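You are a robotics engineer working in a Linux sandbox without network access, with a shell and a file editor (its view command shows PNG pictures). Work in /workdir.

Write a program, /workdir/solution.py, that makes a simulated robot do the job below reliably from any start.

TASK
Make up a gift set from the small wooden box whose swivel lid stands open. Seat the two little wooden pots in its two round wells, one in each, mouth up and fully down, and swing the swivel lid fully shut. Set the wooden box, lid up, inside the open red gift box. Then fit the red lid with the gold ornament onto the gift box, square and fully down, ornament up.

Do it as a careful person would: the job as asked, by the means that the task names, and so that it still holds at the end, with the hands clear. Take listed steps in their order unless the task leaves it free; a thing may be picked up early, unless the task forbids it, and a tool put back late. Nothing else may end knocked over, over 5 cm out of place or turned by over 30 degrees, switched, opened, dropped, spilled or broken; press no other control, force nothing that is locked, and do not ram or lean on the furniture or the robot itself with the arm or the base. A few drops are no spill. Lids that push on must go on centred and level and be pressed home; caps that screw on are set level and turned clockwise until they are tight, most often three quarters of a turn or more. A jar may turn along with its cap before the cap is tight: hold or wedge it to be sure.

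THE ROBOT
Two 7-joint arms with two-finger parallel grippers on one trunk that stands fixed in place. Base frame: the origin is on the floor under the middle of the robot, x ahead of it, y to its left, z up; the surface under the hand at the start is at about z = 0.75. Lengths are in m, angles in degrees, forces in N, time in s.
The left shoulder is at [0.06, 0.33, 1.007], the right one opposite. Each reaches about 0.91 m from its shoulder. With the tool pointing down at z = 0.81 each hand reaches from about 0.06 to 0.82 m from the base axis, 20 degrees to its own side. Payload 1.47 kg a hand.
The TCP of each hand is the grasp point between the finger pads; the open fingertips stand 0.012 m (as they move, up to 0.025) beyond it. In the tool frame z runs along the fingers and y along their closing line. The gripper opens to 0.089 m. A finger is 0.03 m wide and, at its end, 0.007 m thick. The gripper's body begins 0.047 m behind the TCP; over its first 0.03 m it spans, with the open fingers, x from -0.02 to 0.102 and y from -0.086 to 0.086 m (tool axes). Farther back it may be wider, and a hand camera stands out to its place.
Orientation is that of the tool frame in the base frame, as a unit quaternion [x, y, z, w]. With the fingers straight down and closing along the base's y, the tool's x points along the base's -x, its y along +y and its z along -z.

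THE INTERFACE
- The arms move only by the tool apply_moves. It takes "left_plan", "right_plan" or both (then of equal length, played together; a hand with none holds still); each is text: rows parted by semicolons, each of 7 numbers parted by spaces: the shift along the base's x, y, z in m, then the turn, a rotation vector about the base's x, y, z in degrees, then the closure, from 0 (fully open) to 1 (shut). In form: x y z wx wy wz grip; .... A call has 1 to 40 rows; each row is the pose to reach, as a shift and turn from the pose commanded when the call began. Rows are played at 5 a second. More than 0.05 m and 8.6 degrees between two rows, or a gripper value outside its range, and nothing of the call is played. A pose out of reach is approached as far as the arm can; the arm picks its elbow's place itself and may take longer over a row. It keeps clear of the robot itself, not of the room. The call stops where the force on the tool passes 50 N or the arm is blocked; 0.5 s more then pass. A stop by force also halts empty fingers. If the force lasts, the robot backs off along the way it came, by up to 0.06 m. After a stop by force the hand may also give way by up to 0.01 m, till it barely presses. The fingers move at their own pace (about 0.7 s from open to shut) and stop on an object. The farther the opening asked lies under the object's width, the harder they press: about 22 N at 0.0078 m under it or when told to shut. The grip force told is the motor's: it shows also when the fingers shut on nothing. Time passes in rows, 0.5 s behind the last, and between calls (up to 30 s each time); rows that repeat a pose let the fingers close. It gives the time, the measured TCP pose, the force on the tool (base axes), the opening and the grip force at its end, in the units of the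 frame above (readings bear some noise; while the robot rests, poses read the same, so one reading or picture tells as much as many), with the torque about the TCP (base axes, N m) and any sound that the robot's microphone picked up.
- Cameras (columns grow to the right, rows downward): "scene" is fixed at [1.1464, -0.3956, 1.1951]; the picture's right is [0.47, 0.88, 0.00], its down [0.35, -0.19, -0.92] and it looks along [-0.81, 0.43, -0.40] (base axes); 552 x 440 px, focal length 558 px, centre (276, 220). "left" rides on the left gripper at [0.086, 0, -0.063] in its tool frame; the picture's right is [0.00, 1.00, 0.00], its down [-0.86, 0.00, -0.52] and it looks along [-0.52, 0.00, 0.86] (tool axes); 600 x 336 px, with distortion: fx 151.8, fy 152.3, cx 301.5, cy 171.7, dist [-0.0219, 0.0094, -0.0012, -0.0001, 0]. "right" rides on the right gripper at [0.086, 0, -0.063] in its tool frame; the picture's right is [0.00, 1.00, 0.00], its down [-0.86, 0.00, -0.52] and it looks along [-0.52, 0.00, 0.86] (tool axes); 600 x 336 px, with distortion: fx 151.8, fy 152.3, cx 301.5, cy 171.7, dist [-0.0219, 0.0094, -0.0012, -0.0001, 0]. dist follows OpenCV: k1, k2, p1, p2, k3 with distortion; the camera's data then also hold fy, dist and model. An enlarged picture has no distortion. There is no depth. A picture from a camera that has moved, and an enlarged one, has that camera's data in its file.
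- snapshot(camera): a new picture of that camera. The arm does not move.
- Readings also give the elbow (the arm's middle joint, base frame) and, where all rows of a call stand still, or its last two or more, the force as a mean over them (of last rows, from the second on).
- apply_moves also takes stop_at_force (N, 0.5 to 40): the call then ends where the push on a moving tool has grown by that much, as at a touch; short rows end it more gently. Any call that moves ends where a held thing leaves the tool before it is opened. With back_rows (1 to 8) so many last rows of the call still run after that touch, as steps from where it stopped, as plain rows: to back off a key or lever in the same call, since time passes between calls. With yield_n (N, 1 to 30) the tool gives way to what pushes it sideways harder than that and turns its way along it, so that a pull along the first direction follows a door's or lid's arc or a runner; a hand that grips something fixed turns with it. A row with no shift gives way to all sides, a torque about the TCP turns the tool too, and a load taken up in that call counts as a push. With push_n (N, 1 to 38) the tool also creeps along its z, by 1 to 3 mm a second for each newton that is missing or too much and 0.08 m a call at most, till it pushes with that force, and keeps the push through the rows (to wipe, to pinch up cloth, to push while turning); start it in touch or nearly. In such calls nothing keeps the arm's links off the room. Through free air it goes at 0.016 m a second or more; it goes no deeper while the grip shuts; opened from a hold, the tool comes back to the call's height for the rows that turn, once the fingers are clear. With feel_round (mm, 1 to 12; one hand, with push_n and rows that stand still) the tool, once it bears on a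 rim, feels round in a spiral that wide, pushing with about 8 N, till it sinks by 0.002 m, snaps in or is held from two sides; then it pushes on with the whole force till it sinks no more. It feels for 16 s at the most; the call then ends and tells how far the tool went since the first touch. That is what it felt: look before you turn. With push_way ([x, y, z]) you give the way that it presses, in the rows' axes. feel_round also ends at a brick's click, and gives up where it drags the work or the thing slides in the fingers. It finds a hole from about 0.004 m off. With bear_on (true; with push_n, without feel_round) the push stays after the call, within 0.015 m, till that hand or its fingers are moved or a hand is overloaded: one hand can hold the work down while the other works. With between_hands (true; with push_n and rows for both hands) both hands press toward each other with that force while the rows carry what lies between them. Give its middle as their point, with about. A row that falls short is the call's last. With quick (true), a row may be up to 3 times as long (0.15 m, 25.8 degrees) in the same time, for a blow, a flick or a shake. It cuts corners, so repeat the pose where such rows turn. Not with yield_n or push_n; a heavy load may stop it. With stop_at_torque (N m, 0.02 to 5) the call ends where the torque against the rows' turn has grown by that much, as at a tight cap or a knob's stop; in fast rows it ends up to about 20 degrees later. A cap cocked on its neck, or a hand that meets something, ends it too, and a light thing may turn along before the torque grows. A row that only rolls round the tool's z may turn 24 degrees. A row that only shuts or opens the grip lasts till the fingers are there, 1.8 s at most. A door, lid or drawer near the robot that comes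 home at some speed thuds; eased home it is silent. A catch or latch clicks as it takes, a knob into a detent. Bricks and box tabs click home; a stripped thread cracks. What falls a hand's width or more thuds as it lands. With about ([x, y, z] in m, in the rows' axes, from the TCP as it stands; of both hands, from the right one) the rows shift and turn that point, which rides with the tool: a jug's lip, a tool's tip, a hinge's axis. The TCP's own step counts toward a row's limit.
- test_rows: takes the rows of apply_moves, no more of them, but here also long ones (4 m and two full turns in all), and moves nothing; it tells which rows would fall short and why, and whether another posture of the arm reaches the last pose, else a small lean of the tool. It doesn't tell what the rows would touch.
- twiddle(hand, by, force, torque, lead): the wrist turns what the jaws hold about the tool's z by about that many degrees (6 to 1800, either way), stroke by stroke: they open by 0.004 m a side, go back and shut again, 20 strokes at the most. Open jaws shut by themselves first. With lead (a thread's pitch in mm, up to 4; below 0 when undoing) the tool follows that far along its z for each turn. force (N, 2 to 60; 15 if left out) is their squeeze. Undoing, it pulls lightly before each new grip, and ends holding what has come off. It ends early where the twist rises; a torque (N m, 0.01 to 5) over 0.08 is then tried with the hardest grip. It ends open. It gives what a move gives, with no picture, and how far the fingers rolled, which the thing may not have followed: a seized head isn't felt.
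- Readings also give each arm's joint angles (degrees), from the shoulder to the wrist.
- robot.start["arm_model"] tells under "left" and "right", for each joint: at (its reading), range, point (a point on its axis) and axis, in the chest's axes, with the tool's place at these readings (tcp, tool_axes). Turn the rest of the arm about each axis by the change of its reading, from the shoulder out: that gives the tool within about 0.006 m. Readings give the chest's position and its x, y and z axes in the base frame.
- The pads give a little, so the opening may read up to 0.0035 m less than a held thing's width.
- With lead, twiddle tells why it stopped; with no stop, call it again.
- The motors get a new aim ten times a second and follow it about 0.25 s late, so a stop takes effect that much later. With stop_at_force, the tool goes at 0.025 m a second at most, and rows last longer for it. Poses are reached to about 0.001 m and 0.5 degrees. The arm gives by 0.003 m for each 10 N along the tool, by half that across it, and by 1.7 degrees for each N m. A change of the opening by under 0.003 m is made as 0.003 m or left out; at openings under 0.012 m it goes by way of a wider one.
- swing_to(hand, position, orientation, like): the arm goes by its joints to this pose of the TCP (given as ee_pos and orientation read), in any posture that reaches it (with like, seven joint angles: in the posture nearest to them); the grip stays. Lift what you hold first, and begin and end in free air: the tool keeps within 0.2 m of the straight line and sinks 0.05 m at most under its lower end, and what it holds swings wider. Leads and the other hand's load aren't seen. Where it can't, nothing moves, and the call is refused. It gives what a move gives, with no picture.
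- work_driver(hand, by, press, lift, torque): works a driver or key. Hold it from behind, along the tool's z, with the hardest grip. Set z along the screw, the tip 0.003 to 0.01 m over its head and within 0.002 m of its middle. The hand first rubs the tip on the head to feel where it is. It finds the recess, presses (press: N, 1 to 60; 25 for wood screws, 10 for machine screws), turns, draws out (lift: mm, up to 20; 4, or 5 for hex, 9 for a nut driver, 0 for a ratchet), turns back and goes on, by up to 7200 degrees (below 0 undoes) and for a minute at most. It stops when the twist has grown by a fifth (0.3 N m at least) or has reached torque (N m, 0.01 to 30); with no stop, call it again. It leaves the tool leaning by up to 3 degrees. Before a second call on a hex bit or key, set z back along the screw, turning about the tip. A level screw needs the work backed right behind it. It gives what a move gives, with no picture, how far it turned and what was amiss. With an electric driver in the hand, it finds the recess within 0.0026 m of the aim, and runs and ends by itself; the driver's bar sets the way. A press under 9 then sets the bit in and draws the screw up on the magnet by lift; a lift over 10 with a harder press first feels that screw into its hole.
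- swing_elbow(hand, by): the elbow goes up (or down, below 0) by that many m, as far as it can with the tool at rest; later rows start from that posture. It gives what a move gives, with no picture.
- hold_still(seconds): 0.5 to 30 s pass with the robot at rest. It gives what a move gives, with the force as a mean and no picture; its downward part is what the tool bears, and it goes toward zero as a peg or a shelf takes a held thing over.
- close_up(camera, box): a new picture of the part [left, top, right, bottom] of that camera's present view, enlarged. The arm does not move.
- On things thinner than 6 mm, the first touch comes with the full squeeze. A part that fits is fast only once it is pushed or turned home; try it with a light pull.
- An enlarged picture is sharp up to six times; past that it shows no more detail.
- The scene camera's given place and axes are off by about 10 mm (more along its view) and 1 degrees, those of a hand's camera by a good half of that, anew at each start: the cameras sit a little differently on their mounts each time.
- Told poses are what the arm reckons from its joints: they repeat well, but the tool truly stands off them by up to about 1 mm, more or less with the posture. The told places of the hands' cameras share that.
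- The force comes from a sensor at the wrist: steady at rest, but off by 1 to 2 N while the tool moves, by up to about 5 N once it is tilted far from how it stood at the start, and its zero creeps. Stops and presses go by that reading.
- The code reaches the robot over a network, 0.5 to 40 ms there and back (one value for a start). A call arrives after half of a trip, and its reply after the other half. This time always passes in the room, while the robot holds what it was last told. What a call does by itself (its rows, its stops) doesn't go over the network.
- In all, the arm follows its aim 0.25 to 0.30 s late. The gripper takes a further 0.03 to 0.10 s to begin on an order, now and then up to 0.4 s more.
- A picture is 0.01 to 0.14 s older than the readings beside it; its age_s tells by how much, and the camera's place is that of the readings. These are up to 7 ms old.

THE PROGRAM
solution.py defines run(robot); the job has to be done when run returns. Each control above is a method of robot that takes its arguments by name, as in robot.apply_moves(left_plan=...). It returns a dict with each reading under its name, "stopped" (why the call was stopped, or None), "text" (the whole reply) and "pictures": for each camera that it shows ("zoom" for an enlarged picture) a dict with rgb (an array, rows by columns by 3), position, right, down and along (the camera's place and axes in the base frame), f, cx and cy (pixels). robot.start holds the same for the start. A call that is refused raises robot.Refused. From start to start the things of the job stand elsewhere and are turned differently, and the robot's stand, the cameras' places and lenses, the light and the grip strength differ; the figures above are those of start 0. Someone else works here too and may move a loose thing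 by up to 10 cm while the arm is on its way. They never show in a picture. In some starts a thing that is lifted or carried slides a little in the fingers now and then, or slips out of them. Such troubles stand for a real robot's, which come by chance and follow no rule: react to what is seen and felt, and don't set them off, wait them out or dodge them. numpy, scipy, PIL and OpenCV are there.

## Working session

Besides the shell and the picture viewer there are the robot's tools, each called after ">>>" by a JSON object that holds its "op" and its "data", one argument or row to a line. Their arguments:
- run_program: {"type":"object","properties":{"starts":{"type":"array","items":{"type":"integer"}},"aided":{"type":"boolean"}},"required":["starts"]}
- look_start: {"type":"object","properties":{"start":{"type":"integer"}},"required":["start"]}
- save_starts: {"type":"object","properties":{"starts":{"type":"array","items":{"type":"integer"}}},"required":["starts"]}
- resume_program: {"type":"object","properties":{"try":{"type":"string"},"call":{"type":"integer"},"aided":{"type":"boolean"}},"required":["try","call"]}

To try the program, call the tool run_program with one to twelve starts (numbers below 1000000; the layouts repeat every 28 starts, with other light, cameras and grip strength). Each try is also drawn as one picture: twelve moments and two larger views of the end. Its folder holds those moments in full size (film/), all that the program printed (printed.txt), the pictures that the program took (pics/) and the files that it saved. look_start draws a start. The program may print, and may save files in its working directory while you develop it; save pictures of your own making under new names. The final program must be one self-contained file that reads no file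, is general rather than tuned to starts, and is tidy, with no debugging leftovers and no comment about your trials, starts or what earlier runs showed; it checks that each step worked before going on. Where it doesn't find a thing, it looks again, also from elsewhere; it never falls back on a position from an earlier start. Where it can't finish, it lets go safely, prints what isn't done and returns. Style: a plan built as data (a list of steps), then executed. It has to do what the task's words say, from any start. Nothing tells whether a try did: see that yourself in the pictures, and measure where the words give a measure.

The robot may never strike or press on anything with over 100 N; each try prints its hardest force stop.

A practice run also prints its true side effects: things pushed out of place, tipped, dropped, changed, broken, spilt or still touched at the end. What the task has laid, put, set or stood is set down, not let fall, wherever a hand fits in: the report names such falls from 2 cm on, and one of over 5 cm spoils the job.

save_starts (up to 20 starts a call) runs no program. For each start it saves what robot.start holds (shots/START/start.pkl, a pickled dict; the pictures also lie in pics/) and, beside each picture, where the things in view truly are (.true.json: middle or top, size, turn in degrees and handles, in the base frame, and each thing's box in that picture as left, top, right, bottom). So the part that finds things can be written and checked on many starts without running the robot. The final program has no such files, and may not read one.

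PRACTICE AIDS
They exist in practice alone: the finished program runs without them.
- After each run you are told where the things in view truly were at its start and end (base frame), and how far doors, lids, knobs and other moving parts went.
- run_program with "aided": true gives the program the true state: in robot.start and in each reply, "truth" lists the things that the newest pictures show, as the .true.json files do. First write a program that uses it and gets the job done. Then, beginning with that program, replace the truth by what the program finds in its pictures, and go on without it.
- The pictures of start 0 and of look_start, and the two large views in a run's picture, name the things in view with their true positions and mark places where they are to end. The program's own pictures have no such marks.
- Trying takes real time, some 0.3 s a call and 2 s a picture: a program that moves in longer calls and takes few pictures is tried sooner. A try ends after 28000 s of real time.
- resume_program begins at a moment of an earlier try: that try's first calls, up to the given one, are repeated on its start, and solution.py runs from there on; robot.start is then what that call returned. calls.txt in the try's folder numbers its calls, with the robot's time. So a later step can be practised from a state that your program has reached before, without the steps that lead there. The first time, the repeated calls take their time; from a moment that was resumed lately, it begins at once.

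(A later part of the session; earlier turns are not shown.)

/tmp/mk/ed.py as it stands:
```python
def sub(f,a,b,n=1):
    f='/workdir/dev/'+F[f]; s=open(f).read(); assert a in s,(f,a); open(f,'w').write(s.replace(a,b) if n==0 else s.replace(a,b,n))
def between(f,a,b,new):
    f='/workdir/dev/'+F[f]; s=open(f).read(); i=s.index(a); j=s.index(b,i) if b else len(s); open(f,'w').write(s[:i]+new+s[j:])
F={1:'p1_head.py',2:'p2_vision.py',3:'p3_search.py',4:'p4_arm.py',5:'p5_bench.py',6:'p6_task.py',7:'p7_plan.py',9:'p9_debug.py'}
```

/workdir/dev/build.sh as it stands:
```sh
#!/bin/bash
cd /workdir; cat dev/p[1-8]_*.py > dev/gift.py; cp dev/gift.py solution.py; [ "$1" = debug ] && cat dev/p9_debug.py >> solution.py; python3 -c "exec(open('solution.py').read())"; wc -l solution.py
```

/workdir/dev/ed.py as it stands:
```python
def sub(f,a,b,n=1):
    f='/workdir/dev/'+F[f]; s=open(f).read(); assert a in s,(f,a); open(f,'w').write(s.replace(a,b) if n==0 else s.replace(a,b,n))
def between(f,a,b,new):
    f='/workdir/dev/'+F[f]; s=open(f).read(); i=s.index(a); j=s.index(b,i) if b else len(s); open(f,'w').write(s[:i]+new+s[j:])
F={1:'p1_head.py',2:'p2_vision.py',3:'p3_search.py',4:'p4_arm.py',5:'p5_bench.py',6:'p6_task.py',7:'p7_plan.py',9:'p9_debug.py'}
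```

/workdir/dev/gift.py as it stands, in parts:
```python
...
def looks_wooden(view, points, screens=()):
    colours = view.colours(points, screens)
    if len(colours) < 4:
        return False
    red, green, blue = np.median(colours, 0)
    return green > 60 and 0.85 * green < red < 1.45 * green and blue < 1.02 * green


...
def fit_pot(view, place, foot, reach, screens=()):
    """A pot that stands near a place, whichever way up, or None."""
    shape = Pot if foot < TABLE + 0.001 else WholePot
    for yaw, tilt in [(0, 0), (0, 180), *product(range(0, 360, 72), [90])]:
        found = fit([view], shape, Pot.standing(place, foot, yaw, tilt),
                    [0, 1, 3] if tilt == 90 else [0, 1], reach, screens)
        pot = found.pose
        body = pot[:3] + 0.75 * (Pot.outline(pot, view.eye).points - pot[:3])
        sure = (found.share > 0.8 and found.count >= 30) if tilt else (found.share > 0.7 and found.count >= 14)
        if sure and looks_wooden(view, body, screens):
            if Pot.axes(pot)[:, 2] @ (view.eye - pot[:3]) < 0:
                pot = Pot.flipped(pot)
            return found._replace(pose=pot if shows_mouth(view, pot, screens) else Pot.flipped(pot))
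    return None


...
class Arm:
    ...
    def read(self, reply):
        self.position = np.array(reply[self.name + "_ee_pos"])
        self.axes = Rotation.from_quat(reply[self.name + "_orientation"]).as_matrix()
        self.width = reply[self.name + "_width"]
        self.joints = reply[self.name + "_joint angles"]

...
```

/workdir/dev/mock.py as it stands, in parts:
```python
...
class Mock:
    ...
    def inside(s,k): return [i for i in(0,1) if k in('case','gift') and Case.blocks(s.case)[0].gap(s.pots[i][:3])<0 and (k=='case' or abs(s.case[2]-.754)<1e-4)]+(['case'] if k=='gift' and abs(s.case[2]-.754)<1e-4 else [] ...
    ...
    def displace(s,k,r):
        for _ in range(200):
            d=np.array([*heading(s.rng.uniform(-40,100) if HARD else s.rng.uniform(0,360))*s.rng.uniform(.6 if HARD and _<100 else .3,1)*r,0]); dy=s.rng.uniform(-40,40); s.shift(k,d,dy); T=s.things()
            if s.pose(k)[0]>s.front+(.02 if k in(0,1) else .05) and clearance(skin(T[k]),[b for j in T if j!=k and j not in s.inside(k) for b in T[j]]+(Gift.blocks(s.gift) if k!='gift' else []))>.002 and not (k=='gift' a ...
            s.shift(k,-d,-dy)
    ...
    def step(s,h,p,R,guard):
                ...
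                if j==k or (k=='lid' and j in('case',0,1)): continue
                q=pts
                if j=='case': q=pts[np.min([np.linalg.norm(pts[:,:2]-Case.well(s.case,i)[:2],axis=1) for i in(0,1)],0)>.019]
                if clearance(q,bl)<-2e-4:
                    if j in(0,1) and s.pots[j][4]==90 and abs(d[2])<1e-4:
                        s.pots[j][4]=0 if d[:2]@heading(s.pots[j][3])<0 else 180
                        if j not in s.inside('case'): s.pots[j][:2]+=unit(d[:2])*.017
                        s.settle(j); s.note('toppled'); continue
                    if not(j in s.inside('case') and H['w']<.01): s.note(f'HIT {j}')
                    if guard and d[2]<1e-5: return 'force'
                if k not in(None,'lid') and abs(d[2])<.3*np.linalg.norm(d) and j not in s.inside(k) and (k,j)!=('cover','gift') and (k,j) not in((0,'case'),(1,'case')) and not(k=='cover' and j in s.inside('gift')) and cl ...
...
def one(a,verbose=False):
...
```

```bash
cd /workdir/dev && sed -n 1,30p mock.py | cut -c1-220; cat > mv.py <<'E'
import sys,traceback; import mock; from mock import *
np.set_printoptions(suppress=True,linewidth=200,precision=3)
M=[]; i0=Mock.__init__
def i1(s,*a): i0(s,*a); M.append(s)
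Mock.__init__=i1
def wrapf(n):
    f=getattr(G,n)
    def g(b,a,*x,**k):
        m=M[0]; print(m.n,n,a.name[0],'B',b.case if b.case is None else b.case[[0,1,3,4]],[p[[0,1,4]] for p in b.pots],b.seated,'| T',m.case[[0,1,3,4]],[p[:2] for p in m.pots]); return f(b,a,*x,**k)
    setattr(G,n,g)
for n in('draw_out','pick_case','pick_pot','put_aside','inspect_case'): wrapf(n)
print(one((int(sys.argv[2]),sys.argv[1]),True)); import shutil; shutil.copy('m.png',f'm{sys.argv[2]}.png')
E
(HARD=1 python3 mv.py move:case 0 | sed 's/array//g; s/  */ /g' | cut -c1-220 | head -14 > /tmp/a0 &  HARD=1 python3 mv.py move:case 18 | sed 's/array//g; s/  */ /g' | cut -c1-220 | head -12 > /tmp/a18; wait); cat /tmp/a0; echo; cat /tmp/a18
```

```text
"""Kinematic stand-in for the robot: checks the program's logic and planning only."""
import sys,pickle,json,glob,io,contextlib,traceback,os
os.environ['OMP_NUM_THREADS']='1'; os.environ['OPENBLAS_NUM_THREADS']='1'
sys.path.insert(0,'/workdir/dev')
import gift as G
from gift import *
cv2.setNumThreads(1)
import os; HARD=os.environ.get('HARD')
def layout(n):
    T={}
    for k in (n%28,n%28+28):
        for f in glob.glob(f'/workdir/shots/{k}/**/*.true.json',recursive=True):
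            d=json.load(open(f)); d=d if isinstance(d,list) else d.get('things',d)
            for t in d:
                if 'centre' in t and t['centre'][0]<.8 and t['centre'][2]<.79: T[t['name'],tuple(t['centre'])]=t
    g=lambda nm:[t for (a,_),t in T.items() if a==nm]
    c,gi,co=g('filled wooden box')[0],g('red gift box')[0],g('red gift box lid')[0]
    return (np.array([*c['centre'][:2],.75,c['yaw'],120.]),np.array([*gi['centre'][:2],.79,90.,0,0]),
            np.array([*co['centre'][:2],.75+COVER[2],co['yaw'],0,0]),[Pot.standing(t['centre'],.75) for t in g('wooden pot')][:2])
class Mock:
    class Refused(Exception): pass
    def __init__(s,n,events=(),verbose=False):
        s.rng=np.random.default_rng(n); s.start=pickle.load(open(f'/workdir/shots/{n%28}/start.pkl','rb'))
        s.case,s.gift,s.cover,s.pots=layout(n); s.front=s.gift[0]-.2; s.back=s.gift[0]+.16
        s.H={}; s.notes=[]; s.events=dict(events); s.n=0; s.v=verbose
        for h in SIDE:
            p=np.array(s.start[h+'_ee_pos']); R=Rotation.from_quat(s.start[h+'_orientation']).as_matrix(); c=s.start['pictures'][h]; c['dist']=[0]*5
            s.H[h]=dict(p=p,R=R,w=OPENING,held=None,cp=R.T@(c['position']-p),cR=R.T@np.stack([c[k] for k in('right','down','along')],1),m=s.rng.normal(0,1,6)*([.003]*3+[.3]*3),run=0)
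    def note(s,t):
        if not s.notes or s.notes[-1].split(' ',1)[1]!=t: s.notes.append(f'{s.n} {t}'); s.v and print('  #',s.notes[-1],'>'.join(f.name for f in traceback.extract_stack() if f.filename.endswith('gift.py')))
24 pick_pot r B [ 0.566 -0.233 65.706 120.284] [([ 0.471, -0.08 , 0. ]), ([ 0.594, -0.143, 0. ])] set() | T [ 0.566 -0.233 66. 120. ] [([ 0.471, -0.08 ]), ([ 0.593, -0.143])]
 # 30 moved case run>execute>attempt><lambda>>seat_pot>approach>hover>travel>follow>play
46 pick_case r B [ 0.577 -0.173 84.356 119.997] [([ 0.594, -0.143, 0. ])] {0} | T [ 0.577 -0.173 84.372 120. ] [([ 0.574, -0.196]), ([ 0.593, -0.143])]
51 put_aside r B [ 0.577 -0.173 84.397 119.887] [([ 0.594, -0.143, 0. ])] {0} | T [ 0.577 -0.173 84.372 120. ] [([ 0.574, -0.196]), ([ 0.593, -0.143])]
60 pick_pot r B [ 0.537 -0.173 84.385 119.915] [([ 0.594, -0.143, 0. ])] {0} | T [ 0.537 -0.173 84.372 120. ] [([ 0.534, -0.196]), ([ 0.553, -0.143])]
60 draw_out r B [ 0.537 -0.173 84.385 119.915] [([ 0.594, -0.143, 0. ])] {0} | T [ 0.537 -0.173 84.372 120. ] [([ 0.534, -0.196]), ([ 0.553, -0.143])]
seat a pot in the other well: the right hand cannot get at the pot
70 inspect_case r B [ 0.537 -0.172 84.178 120.24 ] [] {0} | T [ 0.537 -0.173 84.372 120. ] [([ 0.534, -0.196]), ([ 0.553, -0.143])]
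102 pick_case l B [ 0.537 -0.173 84.376 119.831] [([ 0.527, -0.212, 90. ])] {0} | T [ 0.537 -0.173 84.372 120. ] [([ 0.534, -0.196]), ([ 0.553, -0.143])]
107 put_aside l B [ 0.537 -0.173 84.429 119.863] [([ 0.527, -0.212, 90. ])] {0} | T [ 0.537 -0.173 84.372 120. ] [([ 0.534, -0.196]), ([ 0.553, -0.143])]
seat a pot in the other well: the pot is not where it was
130 inspect_case r B [ 0.477 -0.173 84.247 120.247] [] {0} | T [ 0.477 -0.173 84.372 120. ] [([ 0.474, -0.196]), ([ 0.493, -0.143])]
156 inspect_case r B [ 0.477 -0.173 84.247 120.247] [] {0} | T [ 0.477 -0.173 84.372 120. ] [([ 0.474, -0.196]), ([ 0.493, -0.143])]
182 inspect_case r B [ 0.477 -0.173 84.285 120.107] [] {0} | T [ 0.477 -0.173 84.372 120. ] [([ 0.474, -0.196]), ([ 0.493, -0.143])]

28 pick_pot r B [ 0.538 -0.241 317.155 120.025] [([ 0.642, -0.273, 0. ]), ([ 0.536, -0.129, 90. ])] set() | T [ 0.538 -0.241 -43. 120. ] [([ 0.642, -0.273]), ([ 0.54 , -0.135])]
 # 34 moved case run>execute>attempt><lambda>>seat_pot>approach>hover>travel>follow>play
50 pick_case r B [ 0.543 -0.146 352.896 119.946] [([ 0.536, -0.129, 90. ])] {0} | T [ 0.543 -0.146 -7.134 120. ] [([ 0.52 , -0.143]), ([ 0.54 , -0.135])]
55 put_aside r B [ 0.543 -0.146 352.915 119.886] [([ 0.536, -0.129, 90. ])] {0} | T [ 0.543 -0.146 -7.134 120. ] [([ 0.52 , -0.143]), ([ 0.54 , -0.135])]
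seat a pot in the other well: the pot is not where it was
76 inspect_case r B [ 0.543 -0.205 352.928 120.057] [] {0} | T [ 0.543 -0.206 -7.134 120. ] [([ 0.52 , -0.203]), ([ 0.54 , -0.195])]
seat a pot in the other well: the pot is not where it was
104 inspect_case r B [ 0.543 -0.206 -7.188 120.217] [] {0} | T [ 0.543 -0.206 -7.134 120. ] [([ 0.52 , -0.203]), ([ 0.54 , -0.195])]
seat a pot in the other well: the pot is not where it was
132 inspect_case r B [ 0.543 -0.205 352.928 120.057] [] {0} | T [ 0.543 -0.206 -7.134 120. ] [([ 0.52 , -0.203]), ([ 0.54 , -0.195])]
seat a pot in the other well: the pot is not where it was
160 inspect_case r B [ 0.543 -0.206 -7.188 120.217] [] {0} | T [ 0.543 -0.206 -7.134 120. ] [([ 0.52 , -0.203]), ([ 0.54 , -0.195])]
```

```bash
cd /workdir && python3 - <<'E'
import sys; sys.path.insert(0,'dev')
from ed import *
sub(3,'''        sure = (found.share > 0.8 and found.count >= 30) if tilt else (found.share > 0.7 and found.count >= 14)
        if sure and looks_wooden(view, body, screens):''','''        share, count = (0.85, 30) if tilt else (0.7, 14)
        if found.share > share and found.count >= count and looks_wooden(view, body, screens):''')
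s=open('dev/mock.py').read()
s=s.replace("        for _ in range(200):\n            d=np","        I=s.inside(k)\n        for _ in range(200):\n            d=np").replace("if j!=k and j not in s.inside(k) for b in T[j]]","if j!=k and j not in I for b in T[j]]")
s=s.replace("if not(j in s.inside('case') and H['w']<.01)","if not(j in s.inside('case')+['case','cover'] and H['w']<.01 and guard)")
open('dev/mock.py','w').write(s)
E
dev/build.sh debug; cd dev; (for k in move:case move:0 move:1 move:cover; do HARD=1 python3 mock.py $k 28 56; done) > /tmp/mock1.txt 2>&1 &
sleep 1; echo started
```

```text
1903 solution.py
started
```

>>> {"op": "run_program", "data": {
  "starts": [65,66,67,68,69,70,71,72,73,74,75,76],
  "aided": false
}}

```text
start 65: the program ran to its end; ended at 208 s after 132 calls; force stops 0; side effects: none; picture: runs/037_start65/film.png
truly, at the start (base frame, m): wooden pot middle [0.565, -0.041, 0.758], turned -22.0 degrees; pin end well top [0.692, -0.3, 0.752], turned -109.0 degrees; wooden pot middle [0.49, -0.275, 0.758], turned -10.0 degrees; free end well top [0.678, -0.343, 0.752], turned -109.0 degrees; swivel lid middle [0.721, -0.245, 0.78], turned to 120.0 degrees (shut 0.0, open 135.0); filled wooden box middle [0.685, -0.322, 0.763], turned -109.0 degrees; red gift box top [0.67, 0.08, 0.753], turned 90.0 degrees; red gift box lid middle [0.574, 0.348, 0.777], turned 175.0 degrees; red gift box middle [0.67, 0.08, 0.77], turned 90.0 degrees
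truly, at the end (base frame, m): pin end well top [0.654, 0.093, 0.756], turned -90.0 degrees; free end well top [0.653, 0.048, 0.756], turned -90.0 degrees; swivel lid middle [0.654, 0.07, 0.784], turned to 0.0 degrees (shut 0.0, open 135.0); filled wooden box middle [0.654, 0.07, 0.767], turned -90.0 degrees; red gift box top [0.67, 0.08, 0.753], turned 90.0 degrees; red gift box lid middle [0.671, 0.08, 0.783], turned 90.0 degrees; cut sheet of wrapping foil middle [0.58, -0.7, 0.75], its own corners [[0.674, -0.775, 0.751], [0.666, -0.615, 0.751], [0.486, -0.625, 0.75], [0.495, -0.784, 0.75]], 100% lying open
truly, parts that move: swivel lid turns from 0 (shut) to 135 (open) degrees: 120 at the start, -0 to 120 on the way, 0 at the end; swivel lid turns from 0 (shut) to 135 (open) degrees: 120 at the start, 120 to 120 on the way, 120 at the end; swivel lid turns from 0 (shut) to 135 (open) degrees: 0 at the start, 0 to 0 on the way, 0 at the end
The gift set is made up.
cpu 25

start 66: the program ran to its end; ended at 228 s after 156 calls; force stops 1, the hardest at 50 N; side effects: none; picture: runs/037_start66/film.png
truly, at the start (base frame, m): wooden pot middle [0.539, -0.359, 0.758], turned 81.0 degrees; pin end well top [0.651, -0.219, 0.752], turned 35.0 degrees; wooden pot middle [0.514, -0.101, 0.758], turned 150.0 degrees; free end well top [0.689, -0.193, 0.752], turned 35.0 degrees; swivel lid middle [0.596, -0.246, 0.78], turned to 120.0 degrees (shut 0.0, open 135.0); filled wooden box middle [0.67, -0.206, 0.763], turned 35.0 degrees; red gift box top [0.62, 0.03, 0.753], turned 90.0 degrees; red gift box lid middle [0.509, 0.329, 0.777], turned 159.0 degrees; red gift box middle [0.62, 0.03, 0.77], turned 90.0 degrees; wrapped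 parcel middle [0.816, -0.287, 0.868], turned 93.0 degrees; wrapped parcel middle [0.813, 0.142, 0.801], turned 89.0 degrees; wrapped parcel middle [0.81, 0.035, 0.801], turned 91.0 degrees; wrapped parcel middle [0.815, -0.288, 0.834], turned 93.0 degrees; wrapped parcel middle [0.806, -0.081, 0.834], turned 92.0 degrees; wrapped parcel middle [0.811, 0.14, 0.767], turned 89.0 degrees; wrapped parcel middle [0.81, 0.033, 0.767], turned 90.0 degrees
truly, at the end (base frame, m): pin end well top [0.597, 0.03, 0.756], turned 0.0 degrees; free end well top [0.643, 0.03, 0.756], turned 0.0 degrees; swivel lid middle [0.62, 0.03, 0.784], turned to 0.0 degrees (shut 0.0, open 135.0); filled wooden box middle [0.62, 0.03, 0.767], turned 0.0 degrees; red gift box top [0.62, 0.03, 0.753], turned 90.0 degrees; red gift box lid middle [0.619, 0.03, 0.783], turned 90.0 degrees; cut sheet of wrapping foil middle [0.53, -0.75, 0.75], its own corners [[0.624, -0.825, 0.751], [0.616, -0.665, 0.751], [0.436, -0.675, 0.75], [0.445, -0.834, 0.75]], 100% lying open
truly, parts that move: swivel lid turns from 0 (shut) to 135 (open) degrees: 120 at the start, -0 to 120 on the way, 0 at the end; swivel lid turns from 0 (shut) to 135 (open) degrees: 120 at the start, 120 to 120 on the way, 120 at the end; swivel lid turns from 0 (shut) to 135 (open) degrees: 0 at the start, 0 to 0 on the way, 0 at the end
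The gift set is made up.
cpu 26

start 67: the program ran to its end; ended at 204 s after 130 calls; force stops 0; side effects: none; picture: runs/037_start67/film.png
truly, at the start (base frame, m): wooden pot middle [0.558, -0.329, 0.758], turned 37.0 degrees; pin end well top [0.651, -0.15, 0.752], turned 90.0 degrees; wooden pot middle [0.502, -0.295, 0.758], turned 100.0 degrees; free end well top [0.651, -0.104, 0.752], turned 90.0 degrees; swivel lid middle [0.641, -0.211, 0.78], turned to 120.0 degrees (shut 0.0, open 135.0); filled wooden box middle [0.651, -0.127, 0.763], turned 90.0 degrees; red gift box top [0.62, 0.03, 0.753], turned 90.0 degrees; red gift box lid middle [0.601, 0.258, 0.777], turned 77.0 degrees; red gift box middle [0.62, 0.03, 0.77], turned 90.0 degrees; wrapped parcel middle [0.816, -0.288, 0.868], turned 93.0 degrees; wrapped parcel middle [0.815, -0.288, 0.834], turned 93.0 degrees; wrapped parcel middle [0.81, 0.034, 0.801], turned 90.0 degrees; wrapped parcel middle [0.806, -0.081, 0.834], turned 92.0 degrees; wrapped parcel middle [0.813, 0.142, 0.801], turned 89.0 degrees; wrapped parcel middle [0.813, -0.288, 0.801], turned 92.0 degrees; wrapped parcel middle [0.81, 0.033, 0.767], turned 90.0 degrees
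truly, at the end (base frame, m): pin end well top [0.62, 0.008, 0.756], turned 90.0 degrees; free end well top [0.62, 0.053, 0.756], turned 90.0 degrees; swivel lid middle [0.62, 0.031, 0.784], turned to 0.0 degrees (shut 0.0, open 135.0); filled wooden box middle [0.62, 0.031, 0.767], turned 90.0 degrees; red gift box top [0.62, 0.03, 0.753], turned 90.0 degrees; red gift box lid middle [0.62, 0.03, 0.783], turned 90.0 degrees; cut sheet of wrapping foil middle [0.53, -0.75, 0.75], its own corners [[0.624, -0.825, 0.751], [0.616, -0.665, 0.751], [0.436, -0.675, 0.75], [0.444, -0.835, 0.75]], 100% lying open
truly, parts that move: swivel lid turns from 0 (shut) to 135 (open) degrees: 120 at the start, -0 to 120.5 on the way, 0 at the end; swivel lid turns from 0 (shut) to 135 (open) degrees: 120 at the start, 120 to 120 on the way, 120 at the end; swivel lid turns from 0 (shut) to 135 (open) degrees: 0 at the start, 0 to 0 on the way, 0 at the end
The gift set is made up.
cpu 24

start 68: the program ran to its end; ended at 194 s after 127 calls; force stops 0; side effects: none; picture: runs/037_start68/film.png
truly, at the start (base frame, m): wooden pot middle [0.411, -0.333, 0.758], turned 20.0 degrees; pin end well top [0.558, -0.244, 0.752], turned 98.0 degrees; wooden pot middle [0.448, -0.28, 0.758], turned -6.0 degrees; free end well top [0.552, -0.199, 0.752], turned 98.0 degrees; swivel lid middle [0.557, -0.306, 0.78], turned to 120.0 degrees (shut 0.0, open 135.0); filled wooden box middle [0.555, -0.222, 0.763], turned 98.0 degrees; red gift box top [0.57, 0.08, 0.753], turned 90.0 degrees; red gift box lid middle [0.525, 0.334, 0.777], turned -13.0 degrees; red gift box middle [0.57, 0.08, 0.77], turned 90.0 degrees; wrapped parcel middle [0.76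, 0.085, 0.801], turned 91.0 degrees; wrapped parcel middle [0.756, -0.031, 0.834], turned 92.0 degrees; wrapped parcel middle [0.763, 0.192, 0.801], turned 89.0 degrees; wrapped parcel middle [0.755, -0.03, 0.801], turned 92.0 degrees; wrapped parcel middle [0.76, 0.083, 0.767], turned 90.0 degrees; wrapped parcel middle [0.761, 0.19, 0.767], turned 89.0 degrees; wrapped parcel middle [0.754, -0.029, 0.767], turned 93.0 degrees
truly, at the end (base frame, m): pin end well top [0.569, 0.059, 0.756], turned 90.0 degrees; free end well top [0.569, 0.104, 0.756], turned 90.0 degrees; swivel lid middle [0.569, 0.081, 0.784], turned to 0.1 degrees (shut 0.0, open 135.0); filled wooden box middle [0.569, 0.081, 0.767], turned 90.0 degrees; red gift box top [0.57, 0.08, 0.753], turned 90.0 degrees; red gift box lid middle [0.571, 0.08, 0.783], turned -90.0 degrees; cut sheet of wrapping foil middle [0.48, -0.7, 0.75], its own corners [[0.574, -0.775, 0.751], [0.566, -0.615, 0.751], [0.386, -0.625, 0.75], [0.395, -0.784, 0.75]], 100% lying open
truly, parts that move: swivel lid turns from 0 (shut) to 135 (open) degrees: 120 at the start, -0 to 120 on the way, 0.1 at the end; swivel lid turns from 0 (shut) to 135 (open) degrees: 120 at the start, 120 to 120 on the way, 120 at the end; swivel lid turns from 0 (shut) to 135 (open) degrees: 0 at the start, 0 to 0 on the way, 0 at the end; swivel lid turns from 0 (shut) to 135 (open) degrees: -0 at the start, -0 to -0 on the way, -0 at the end
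The gift set is made up.
cpu 24

start 69: the program ran to its end; ended at 306 s after 185 calls; force stops 0; side effects: none; picture: runs/037_start69/film.png
truly, at the start (base frame, m): wooden pot middle [0.552, -0.395, 0.758], turned 123.0 degrees; pin end well top [0.583, -0.334, 0.752], turned 2.0 degrees; wooden pot middle [0.486, -0.332, 0.758], turned -29.0 degrees; free end well top [0.629, -0.332, 0.752], turned 2.0 degrees; swivel lid middle [0.522, -0.325, 0.78], turned to 120.0 degrees (shut 0.0, open 135.0); filled wooden box middle [0.606, -0.333, 0.763], turned 2.0 degrees; red gift box top [0.57, -0.02, 0.753], turned 90.0 degrees; red gift box lid middle [0.541, 0.245, 0.777], turned 127.0 degrees; red gift box middle [0.57, -0.02, 0.77], turned 90.0 degrees; wrapped parcel middle [0.766, -0.338, 0.868], turned 93.0 degrees; wrapped parcel middle [0.765, -0.338, 0.834], turned 93.0 degrees; wrapped parcel middle [0.763, -0.338, 0.801], turned 92.0 degrees; wrapped parcel middle [0.763, 0.092, 0.801], turned 89.0 degrees; wrapped parcel middle [0.76, -0.016, 0.801], turned 90.0 degrees; wrapped parcel middle [0.759, -0.234, 0.834], turned 92.0 degrees; wrapped parcel middle [0.761, -0.338, 0.767], turned 93.0 degrees
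truly, at the end (base frame, m): pin end well top [0.552, -0.022, 0.756], turned 0.0 degrees; free end well top [0.597, -0.022, 0.756], turned 0.0 degrees; swivel lid middle [0.575, -0.022, 0.784], turned to 0.0 degrees (shut 0.0, open 135.0); filled wooden box middle [0.575, -0.022, 0.767], turned 0.0 degrees; red gift box top [0.573, -0.022, 0.753], turned 90.0 degrees; red gift box lid middle [0.573, -0.022, 0.783], turned 90.0 degrees; cut sheet of wrapping foil middle [0.48, -0.8, 0.75], its own corners [[0.574, -0.875, 0.751], [0.566, -0.715, 0.751], [0.386, -0.725, 0.75], [0.394, -0.885, 0.75]], 100% lying open
truly, parts that move: swivel lid turns from 0 (shut) to 135 (open) degrees: 120 at the start, -0 to 120.1 on the way, 0 at the end
seat a pot in the well by the pin: the fingers did not close on the pot
The gift set is made up.
cpu 41

start 70: the program ran to its end; ended at 409 s after 215 calls; force stops 0; side effects: none; picture: runs/037_start70/film.png
truly, at the start (base frame, m): wooden pot middle [0.537, -0.47, 0.758], turned 12.0 degrees; pin end well top [0.453, -0.208, 0.752], turned 83.0 degrees; wooden pot middle [0.45, -0.009, 0.758], turned -19.0 degrees; free end well top [0.459, -0.163, 0.752], turned 83.0 degrees; swivel lid middle [0.436, -0.268, 0.78], turned to 120.0 degrees (shut 0.0, open 135.0); filled wooden box middle [0.456, -0.186, 0.763], turned 83.0 degrees; red gift box top [0.62, -0.02, 0.753], turned 90.0 degrees; red gift box lid middle [0.51, 0.312, 0.777], turned -15.0 degrees; red gift box middle [0.62, -0.02, 0.77], turned 90.0 degrees; wrapped parcel middle [0.813, 0.092, 0.801], turned 89.0 degrees; wrapped parcel middle [0.81, -0.015, 0.801], turned 91.0 degrees; wrapped parcel middle [0.811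, 0.09, 0.767], turned 89.0 degrees; wrapped parcel middle [0.806, -0.131, 0.834], turned 92.0 degrees; wrapped parcel middle [0.81, -0.017, 0.767], turned 90.0 degrees
truly, at the end (base frame, m): pin end well top [0.621, -0.042, 0.756], turned 90.0 degrees; free end well top [0.622, 0.004, 0.756], turned 90.0 degrees; swivel lid middle [0.621, -0.019, 0.784], turned to 0.1 degrees (shut 0.0, open 135.0); filled wooden box middle [0.621, -0.019, 0.767], turned 90.0 degrees; red gift box top [0.62, -0.02, 0.753], turned 90.0 degrees; red gift box lid middle [0.621, -0.02, 0.783], turned -90.0 degrees; cut sheet of wrapping foil middle [0.53, -0.8, 0.75], its own corners [[0.624, -0.875, 0.751], [0.616, -0.715, 0.751], [0.436, -0.725, 0.75], [0.445, -0.884, 0.75]], 100% lying open
truly, parts that move: swivel lid turns from 0 (shut) to 135 (open) degrees: 120 at the start, -0 to 120 on the way, 0.1 at the end; swivel lid turns from 0 (shut) to 135 (open) degrees: 120 at the start, 120 to 120 on the way, 120 at the end; swivel lid turns from 0 (shut) to 135 (open) degrees: 0 at the start, 0 to 0 on the way, 0 at the end; swivel lid turns from 0 (shut) to 135 (open) degrees: 0 at the start, 0 to 0 on the way, 0 at the end; swivel lid turns from 0 (shut) to 135 (open) degrees: -0 at the start, -0 to -0 on the way, -0 at the end; swivel lid turns from 0 (shut) to 135 (open) degrees: 0 at the start, 0 to 0 on the way, 0 at the end
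seat a pot in the well by the pin: the fingers did not close on the pot
seat a pot in the other well: the pot is not where it was
The gift set is made up.
cpu 92

start 71: the program ran to its end; ended at 219 s after 144 calls; force stops 0; side effects: none; picture: runs/037_start71/film.png
truly, at the start (base frame, m): wooden pot middle [0.661, -0.486, 0.758], turned -163.0 degrees; pin end well top [0.61, -0.204, 0.752], turned 92.0 degrees; wooden pot middle [0.523, -0.335, 0.758], turned 135.0 degrees; free end well top [0.608, -0.158, 0.752], turned 92.0 degrees; swivel lid middle [0.602, -0.265, 0.78], turned to 120.0 degrees (shut 0.0, open 135.0); filled wooden box middle [0.609, -0.181, 0.763], turned 92.0 degrees; red gift box top [0.67, -0.02, 0.753], turned 90.0 degrees; red gift box lid middle [0.605, 0.239, 0.777], turned -125.0 degrees; red gift box middle [0.67, -0.02, 0.77], turned 90.0 degrees
truly, at the end (base frame, m): pin end well top [0.669, -0.042, 0.756], turned 90.0 degrees; free end well top [0.669, 0.003, 0.756], turned 90.0 degrees; swivel lid middle [0.669, -0.02, 0.784], turned to 0.0 degrees (shut 0.0, open 135.0); filled wooden box middle [0.669, -0.02, 0.767], turned 90.0 degrees; red gift box top [0.67, -0.02, 0.753], turned 90.0 degrees; red gift box lid middle [0.669, -0.019, 0.783], turned -90.0 degrees
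truly, parts that move: swivel lid turns from 0 (shut) to 135 (open) degrees: 120 at the start, -0 to 120 on the way, 0 at the end; swivel lid turns from 0 (shut) to 135 (open) degrees: 120 at the start, 120 to 120 on the way, 120 at the end; swivel lid turns from 0 (shut) to 135 (open) degrees: 0 at the start, 0 to 0 on the way, 0 at the end
fit the red lid on the gift box: the red lid slipped out of the fingers
The gift set is made up.
cpu 27

start 72: the program ran to its end; ended at 303 s after 177 calls; force stops 0; side effects: none; picture: runs/037_start72/film.png
truly, at the start (base frame, m): wooden pot middle [0.655, -0.479, 0.758], turned -166.0 degrees; pin end well top [0.52, -0.351, 0.752], turned -23.0 degrees; wooden pot middle [0.659, -0.291, 0.758], turned 111.0 degrees; free end well top [0.562, -0.369, 0.752], turned -23.0 degrees; swivel lid middle [0.468, -0.318, 0.78], turned to 120.0 degrees (shut 0.0, open 135.0); filled wooden box middle [0.541, -0.36, 0.763], turned -23.0 degrees; red gift box top [0.62, -0.02, 0.753], turned 90.0 degrees; red gift box lid middle [0.578, 0.237, 0.777], turned 78.0 degrees; red gift box middle [0.62, -0.02, 0.77], turned 90.0 degrees; cut sheet of wrapping foil middle [0.53, -0.8, 0.75], its own corners [[0.624, -0.875, 0.751], [0.616, -0.715, 0.751], [0.436, -0.725, 0.75], [0.445, -0.884, 0.75]], 100% lying open; wrapped parcel middle [0.81, -0.015, 0.801], turned 91.0 degrees; wrapped parcel middle [0.813, 0.092, 0.801], turned 89.0 degrees; wrapped parcel middle [0.816, -0.337, 0.868], turned 93.0 degrees; wrapped parcel middle [0.806, -0.131, 0.834], turned 92.0 degrees; wrapped parcel middle [0.815, -0.338, 0.834], turned 93.0 degrees; wrapped parcel middle [0.811, 0.09, 0.767], turned 89.0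 degrees
truly, at the end (base frame, m): pin end well top [0.598, -0.019, 0.756], turned 0.0 degrees; free end well top [0.643, -0.02, 0.756], turned 0.0 degrees; swivel lid middle [0.621, -0.019, 0.784], turned to 0.1 degrees (shut 0.0, open 135.0); filled wooden box middle [0.621, -0.02, 0.767], turned 0.0 degrees; red gift box top [0.62, -0.02, 0.753], turned 90.0 degrees; red gift box lid middle [0.62, -0.02, 0.783], turned 90.0 degrees; cut sheet of wrapping foil middle [0.53, -0.8, 0.75], its own corners [[0.624, -0.875, 0.751], [0.616, -0.715, 0.751], [0.436, -0.725, 0.75], [0.445, -0.884, 0.75]], 100% lying open
truly, parts that move: swivel lid turns from 0 (shut) to 135 (open) degrees: 120 at the start, -0 to 120 on the way, 0.1 at the end; swivel lid turns from 0 (shut) to 135 (open) degrees: 120 at the start, 120 to 120 on the way, 120 at the end; swivel lid turns from 0 (shut) to 135 (open) degrees: 0 at the start, 0 to 0 on the way, 0 at the end
seat a pot in the other well: the fingers did not close on the pot
The gift set is made up.
cpu 40

start 73: the program ran to its end; ended at 205 s after 134 calls; force stops 0; side effects: none; picture: runs/037_start73/film.png
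truly, at the start (base frame, m): wooden pot middle [0.439, -0.024, 0.758], turned 77.0 degrees; pin end well top [0.527, -0.387, 0.752], turned 8.0 degrees; wooden pot middle [0.448, -0.132, 0.758], turned -94.0 degrees; free end well top [0.573, -0.381, 0.752], turned 8.0 degrees; swivel lid middle [0.466, -0.386, 0.78], turned to 120.0 degrees (shut 0.0, open 135.0); filled wooden box middle [0.55, -0.384, 0.763], turned 8.0 degrees; red gift box top [0.57, 0.03, 0.753], turned 90.0 degrees; red gift box lid middle [0.558, 0.379, 0.777], turned 36.0 degrees; red gift box middle [0.57, 0.03, 0.77], turned 90.0 degrees; wrapped parcel middle [0.756, -0.081, 0.834], turned 92.0 degrees; wrapped parcel middle [0.76, 0.034, 0.801], turned 90.0 degrees; wrapped parcel middle [0.755, -0.08, 0.801], turned 92.0 degrees; wrapped parcel middle [0.759, -0.184, 0.834], turned 92.0 degrees; wrapped parcel middle [0.766, -0.288, 0.868], turned 93.0 degrees; wrapped parcel middle [0.76, 0.033, 0.767], turned 90.0 degrees; wrapped parcel middle [0.754, -0.079, 0.767], turned 93.0 degrees
truly, at the end (base frame, m): pin end well top [0.571, 0.008, 0.756], turned 90.0 degrees; free end well top [0.57, 0.054, 0.756], turned 90.0 degrees; swivel lid middle [0.571, 0.031, 0.784], turned to 0.0 degrees (shut 0.0, open 135.0); filled wooden box middle [0.571, 0.031, 0.767], turned 90.0 degrees; red gift box top [0.57, 0.03, 0.753], turned 90.0 degrees; red gift box lid middle [0.569, 0.03, 0.783], turned 90.0 degrees; cut sheet of wrapping foil middle [0.48, -0.75, 0.75], its own corners [[0.574, -0.825, 0.751], [0.566, -0.665, 0.751], [0.386, -0.675, 0.75], [0.394, -0.835, 0.75]], 100% lying open
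truly, parts that move: swivel lid turns from 0 (shut) to 135 (open) degrees: 120 at the start, -0 to 120 on the way, 0 at the end; swivel lid turns from 0 (shut) to 135 (open) degrees: 120 at the start, 120 to 120 on the way, 120 at the end; swivel lid turns from 0 (shut) to 135 (open) degrees: 0 at the start, 0 to 0 on the way, 0 at the end
The gift set is made up.
cpu 24

start 74: the program ran to its end; ended at 199 s after 128 calls; force stops 0; side effects: none; picture: runs/037_start74/film.png
truly, at the start (base frame, m): wooden pot middle [0.642, -0.273, 0.758], turned -162.0 degrees; pin end well top [0.522, -0.225, 0.752], turned -43.0 degrees; wooden pot middle [0.54, -0.135, 0.758], turned -61.0 degrees; free end well top [0.555, -0.256, 0.752], turned -43.0 degrees; swivel lid middle [0.484, -0.176, 0.78], turned to 120.0 degrees (shut 0.0, open 135.0); filled wooden box middle [0.538, -0.241, 0.763], turned -43.0 degrees; red gift box top [0.62, 0.08, 0.753], turned 90.0 degrees; red gift box lid middle [0.545, 0.378, 0.777], turned 169.0 degrees; red gift box middle [0.62, 0.08, 0.77], turned 90.0 degrees; wrapped parcel middle [0.81, 0.085, 0.801], turned 91.0 degrees; wrapped parcel middle [0.813, 0.192, 0.801], turned 89.0 degrees; wrapped parcel middle [0.806, -0.031, 0.834], turned 92.0 degrees; wrapped parcel middle [0.81, 0.083, 0.767], turned 90.0 degrees; wrapped parcel middle [0.811, 0.19, 0.767], turned 89.0 degrees; wrapped parcel middle [0.805, -0.03, 0.801], turned 92.0 degrees
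truly, at the end (base frame, m): pin end well top [0.597, 0.08, 0.756], turned 0.0 degrees; free end well top [0.643, 0.08, 0.756], turned 0.0 degrees; swivel lid middle [0.62, 0.08, 0.784], turned to 0.1 degrees (shut 0.0, open 135.0); filled wooden box middle [0.62, 0.08, 0.767], turned 0.0 degrees; red gift box top [0.62, 0.08, 0.753], turned 90.0 degrees; red gift box lid middle [0.619, 0.08, 0.783], turned 90.0 degrees; cut sheet of wrapping foil middle [0.53, -0.7, 0.75], its own corners [[0.624, -0.775, 0.751], [0.616, -0.615, 0.751], [0.436, -0.625, 0.75], [0.445, -0.784, 0.75]], 100% lying open
truly, parts that move: swivel lid turns from 0 (shut) to 135 (open) degrees: 120 at the start, -0 to 120 on the way, 0.1 at the end; swivel lid turns from 0 (shut) to 135 (open) degrees: 120 at the start, 120 to 120 on the way, 120 at the end; swivel lid turns from 0 (shut) to 135 (open) degrees: 0 at the start, 0 to 0 on the way, 0 at the end
The gift set is made up.
cpu 25

start 75: the program ran to its end; ended at 285 s after 171 calls; force stops 0; side effects: none; picture: runs/037_start75/film.png
truly, at the start (base frame, m): wooden pot middle [0.416, -0.016, 0.758], turned -41.0 degrees; pin end well top [0.4, -0.122, 0.752], turned -56.0 degrees; wooden pot middle [0.617, -0.217, 0.758], turned 61.0 degrees; free end well top [0.426, -0.16, 0.752], turned -56.0 degrees; swivel lid middle [0.375, -0.066, 0.78], turned to 120.0 degrees (shut 0.0, open 135.0); filled wooden box middle [0.413, -0.141, 0.763], turned -56.0 degrees; red gift box top [0.57, 0.08, 0.753], turned 90.0 degrees; red gift box lid middle [0.477, 0.36, 0.777], turned 16.0 degrees; wrapped parcel middle [0.766, -0.237, 0.868], turned 93.0 degrees; wrapped parcel middle [0.765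, -0.238, 0.834], turned 93.0 degrees; wrapped parcel middle [0.763, -0.238, 0.801], turned 92.0 degrees; wrapped parcel middle [0.759, -0.134, 0.834], turned 92.0 degrees; wrapped parcel middle [0.761, -0.238, 0.767], turned 93.0 degrees; wrapped parcel middle [0.759, -0.133, 0.801], turned 91.0 degrees; wrapped parcel middle [0.815, -0.131, 0.834], turned 91.0 degrees; wrapped parcel middle [0.757, -0.133, 0.767], turned 92.0 degrees
truly, at the end (base frame, m): pin end well top [0.546, 0.077, 0.756], turned 0.0 degrees; free end well top [0.592, 0.078, 0.756], turned 0.0 degrees; swivel lid middle [0.569, 0.078, 0.784], turned to 0.0 degrees (shut 0.0, open 135.0); filled wooden box middle [0.569, 0.077, 0.767], turned 0.0 degrees; red gift box top [0.569, 0.077, 0.753], turned 90.0 degrees; red gift box lid middle [0.568, 0.077, 0.783], turned -90.0 degrees; cut sheet of wrapping foil middle [0.48, -0.7, 0.75], its own corners [[0.574, -0.775, 0.751], [0.566, -0.615, 0.751], [0.386, -0.625, 0.75], [0.395, -0.784, 0.75]], 100% lying open
truly, parts that move: swivel lid turns from 0 (shut) to 135 (open) degrees: 120 at the start, -0 to 120 on the way, 0 at the end; swivel lid turns from 0 (shut) to 135 (open) degrees: 120 at the start, 120 to 120 on the way, 120 at the end; swivel lid turns from 0 (shut) to 135 (open) degrees: 0 at the start, 0 to 0 on the way, 0 at the end; swivel lid turns from 0 (shut) to 135 (open) degrees: -0 at the start, -0 to -0 on the way, -0 at the end; swivel lid turns from 0 (shut) to 135 (open) degrees: 113.1 at the start, 113.1 to 113.1 on the way, 113.1 at the end
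seat a pot in the well by the pin: the fingers met something on their way down
The gift set is made up.
cpu 38

start 76: the program ran to its end; ended at 257 s after 165 calls; force stops 0; side effects: none; picture: runs/037_start76/film.png
truly, at the start (base frame, m): wooden pot middle [0.509, -0.39, 0.758], turned 121.0 degrees; pin end well top [0.464, -0.132, 0.752], turned -101.0 degrees; wooden pot middle [0.597, -0.268, 0.758], turned 108.0 degrees; free end well top [0.455, -0.177, 0.752], turned -101.0 degrees; swivel lid middle [0.485, -0.074, 0.78], turned to 120.0 degrees (shut 0.0, open 135.0); filled wooden box middle [0.459, -0.155, 0.763], turned -101.0 degrees; red gift box top [0.57, 0.08, 0.753], turned 90.0 degrees; red gift box lid middle [0.476, 0.333, 0.777], turned 41.0 degrees; red gift box middle [0.57, 0.08, 0.77], turned 90.0 degrees; wrapped parcel middle [0.766, -0.237, 0.868], turned 93.0 degrees; wrapped parcel middle [0.765, -0.238, 0.834], turned 93.0 degrees; wrapped parcel middle [0.76, 0.085, 0.801], turned 91.0 degrees; wrapped parcel middle [0.763, -0.238, 0.801], turned 92.0 degrees; wrapped parcel middle [0.756, -0.031, 0.834], turned 92.0 degrees; wrapped parcel middle [0.763, 0.192, 0.801], turned 89.0 degrees; wrapped parcel middle [0.759, -0.134, 0.834], turned 92.0 degrees
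truly, at the end (base frame, m): pin end well top [0.569, 0.103, 0.756], turned -90.0 degrees; free end well top [0.569, 0.057, 0.756], turned -90.0 degrees; swivel lid middle [0.569, 0.08, 0.784], turned to 0.0 degrees (shut 0.0, open 135.0); filled wooden box middle [0.569, 0.08, 0.767], turned -90.0 degrees; red gift box top [0.57, 0.08, 0.753], turned 90.0 degrees; red gift box lid middle [0.57, 0.08, 0.783], turned 90.0 degrees; cut sheet of wrapping foil middle [0.48, -0.7, 0.75], its own corners [[0.574, -0.775, 0.751], [0.566, -0.615, 0.751], [0.386, -0.625, 0.75], [0.395, -0.784, 0.75]], 100% lying open
truly, parts that move: swivel lid turns from 0 (shut) to 135 (open) degrees: 120 at the start, 0 to 120 on the way, 0 at the end; swivel lid turns from 0 (shut) to 135 (open) degrees: 120 at the start, 120 to 120 on the way, 120 at the end; swivel lid turns from 0 (shut) to 135 (open) degrees: 0 at the start, 0 to 0 on the way, 0 at the end; swivel lid turns from 0 (shut) to 135 (open) degrees: -0 at the start, -0 to -0 on the way, -0 at the end
seat a pot in the well by the pin: the fingers did not close on the pot
The gift set is made up.
cpu 38
```

```bash
cd /workdir; cat /tmp/mock1.txt | tail -40; grep -n -i "stop" runs/037_start66/trace.txt | head -20
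```

```text
50:40 69.3 seat_pot>press_into_well>feel [0.6521, -0.2179, 0.7934] yaw -124.7 w 0.0 j3/7 -6.1 -47.5 stopped in row 15 (right hand): the force on the tool changed by as much as was asked; the
78:59 94.2 seat_pot>press_into_well>feel [0.6894, -0.1918, 0.7934] yaw -114.5 w 0.0 j3/7 -3.6 -55.0 stopped in row 15 (right hand): the force on the tool changed by as much as was asked; the
107:77 122.8 shut_case>make_room>draw_out>drag>feel [0.678, -0.2106, 0.8072] yaw -119.9 w 0.0 j3/7 7.9 -45.6 stopped in row 14 (right hand): the force on the tool changed by as much as was asked; the
109:79 125.7 shut_case>make_room>draw_out>drag [0.6693, -0.2146, 0.8075] yaw -119.8 w 0.0 j3/7 7.9 -45.6 stops so far: 1, the hardest at 50 N stopped in row 4 (right hand): the force on the tool passed its limit at 50 N (the reading
110:80 127.0 shut_case>make_room>draw_out>drag [0.6672, -0.2137, 0.8071] yaw -119.5 w 0.0 j3/7 8.1 -45.7 stops so far: 1, the hardest at 50 N
111:81 128.3 shut_case>make_room>draw_out>drag [0.6591, -0.2159, 0.8071] yaw -119.4 w 0.0 j3/7 8.2 -45.8 stops so far: 1, the hardest at 50 N
112:82 129.6 shut_case>make_room>draw_out>drag [0.6518, -0.2201, 0.8073] yaw -119.5 w 0.0 j3/7 8.3 -46.0 stops so far: 1, the hardest at 50 N
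113:83 130.5 shut_case>make_room>draw_out>drag>rise>move [0.6455, -0.2258, 0.832] yaw -119.7 w 0.0 j3/7 8.6 -46.5 stops so far: 1, the hardest at 50 N
114:84 131.2 shut_case>make_room>study_case>approach>travel>rise>move [0.6452, -0.2261, 0.845] yaw -119.7 w 0.0 j3/7 8.7 -46.7 stops so far: 1, the hardest at 50 N
115:85 132.8 shut_case>make_room>study_case>approach>travel [0.6385, -0.2317, 0.8457] yaw -155.0 w 0.062 j3/7 2.4 -14.2 stops so far: 1, the hardest at 50 N
119:88 135.6 shut_case>make_room>study_case>approach>travel [0.6626, -0.2306, 0.8448] yaw -146.6 w 0.062 j3/7 4.0 -22.6 stops so far: 1, the hardest at 50 N
122:90 136.8 shut_case>approach>travel [0.6281, -0.2318, 0.8451] yaw -129.3 w 0.062 j3/7 7.3 -38.0 stops so far: 1, the hardest at 50 N
125:92 139.6 shut_case>descend>feel [0.6281, -0.2318, 0.8013] yaw -129.4 w 0.062 j3/7 6.9 -37.5 stops so far: 1, the hardest at 50 N
126:93 140.7 shut_case>pinch>set_opening [0.6281, -0.2317, 0.8014] yaw -129.7 w 0.048 j3/7 6.9 -37.2 stops so far: 1, the hardest at 50 N
127:94 143.2 shut_case [0.6484, -0.2395, 0.8012] yaw -168.2 w 0.048 j3/7 -0.5 -3.4 heard: thud stops so far: 1, the hardest at 50 N
128:95 144.7 shut_case>set_opening [0.6483, -0.2394, 0.8012] yaw -168.3 w 0.062 j3/7 -0.5 -3.3 stops so far: 1, the hardest at 50 N
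129:96 145.8 shut_case>rise>move [0.647, -0.2394, 0.8405] yaw -168.3 w 0.062 j3/7 -0.5 -3.3 stops so far: 1, the hardest at 50 N
130:97 146.9 shut_case>set_opening [0.6472, -0.2393, 0.8409] yaw -168.3 w 0.0888 j3/7 -0.5 -3.3 stops so far: 1, the hardest at 50 N
141:99 147.9 pack_case>pick_case>reach_for>approach>travel>rise>move [0.6468, -0.2396, 0.8455] yaw -168.3 w 0.0888 j3/7 -0.5 -3.2 stops so far: 1, the hardest at 50 N
142:100 149.2 pack_case>pick_case>reach_for>approach>travel [0.6572, -0.2374, 0.8457] yaw -167.7 w 0.062 j3/7 -0.4 -3.7 stops so far: 1, the hardest at 50 N
```

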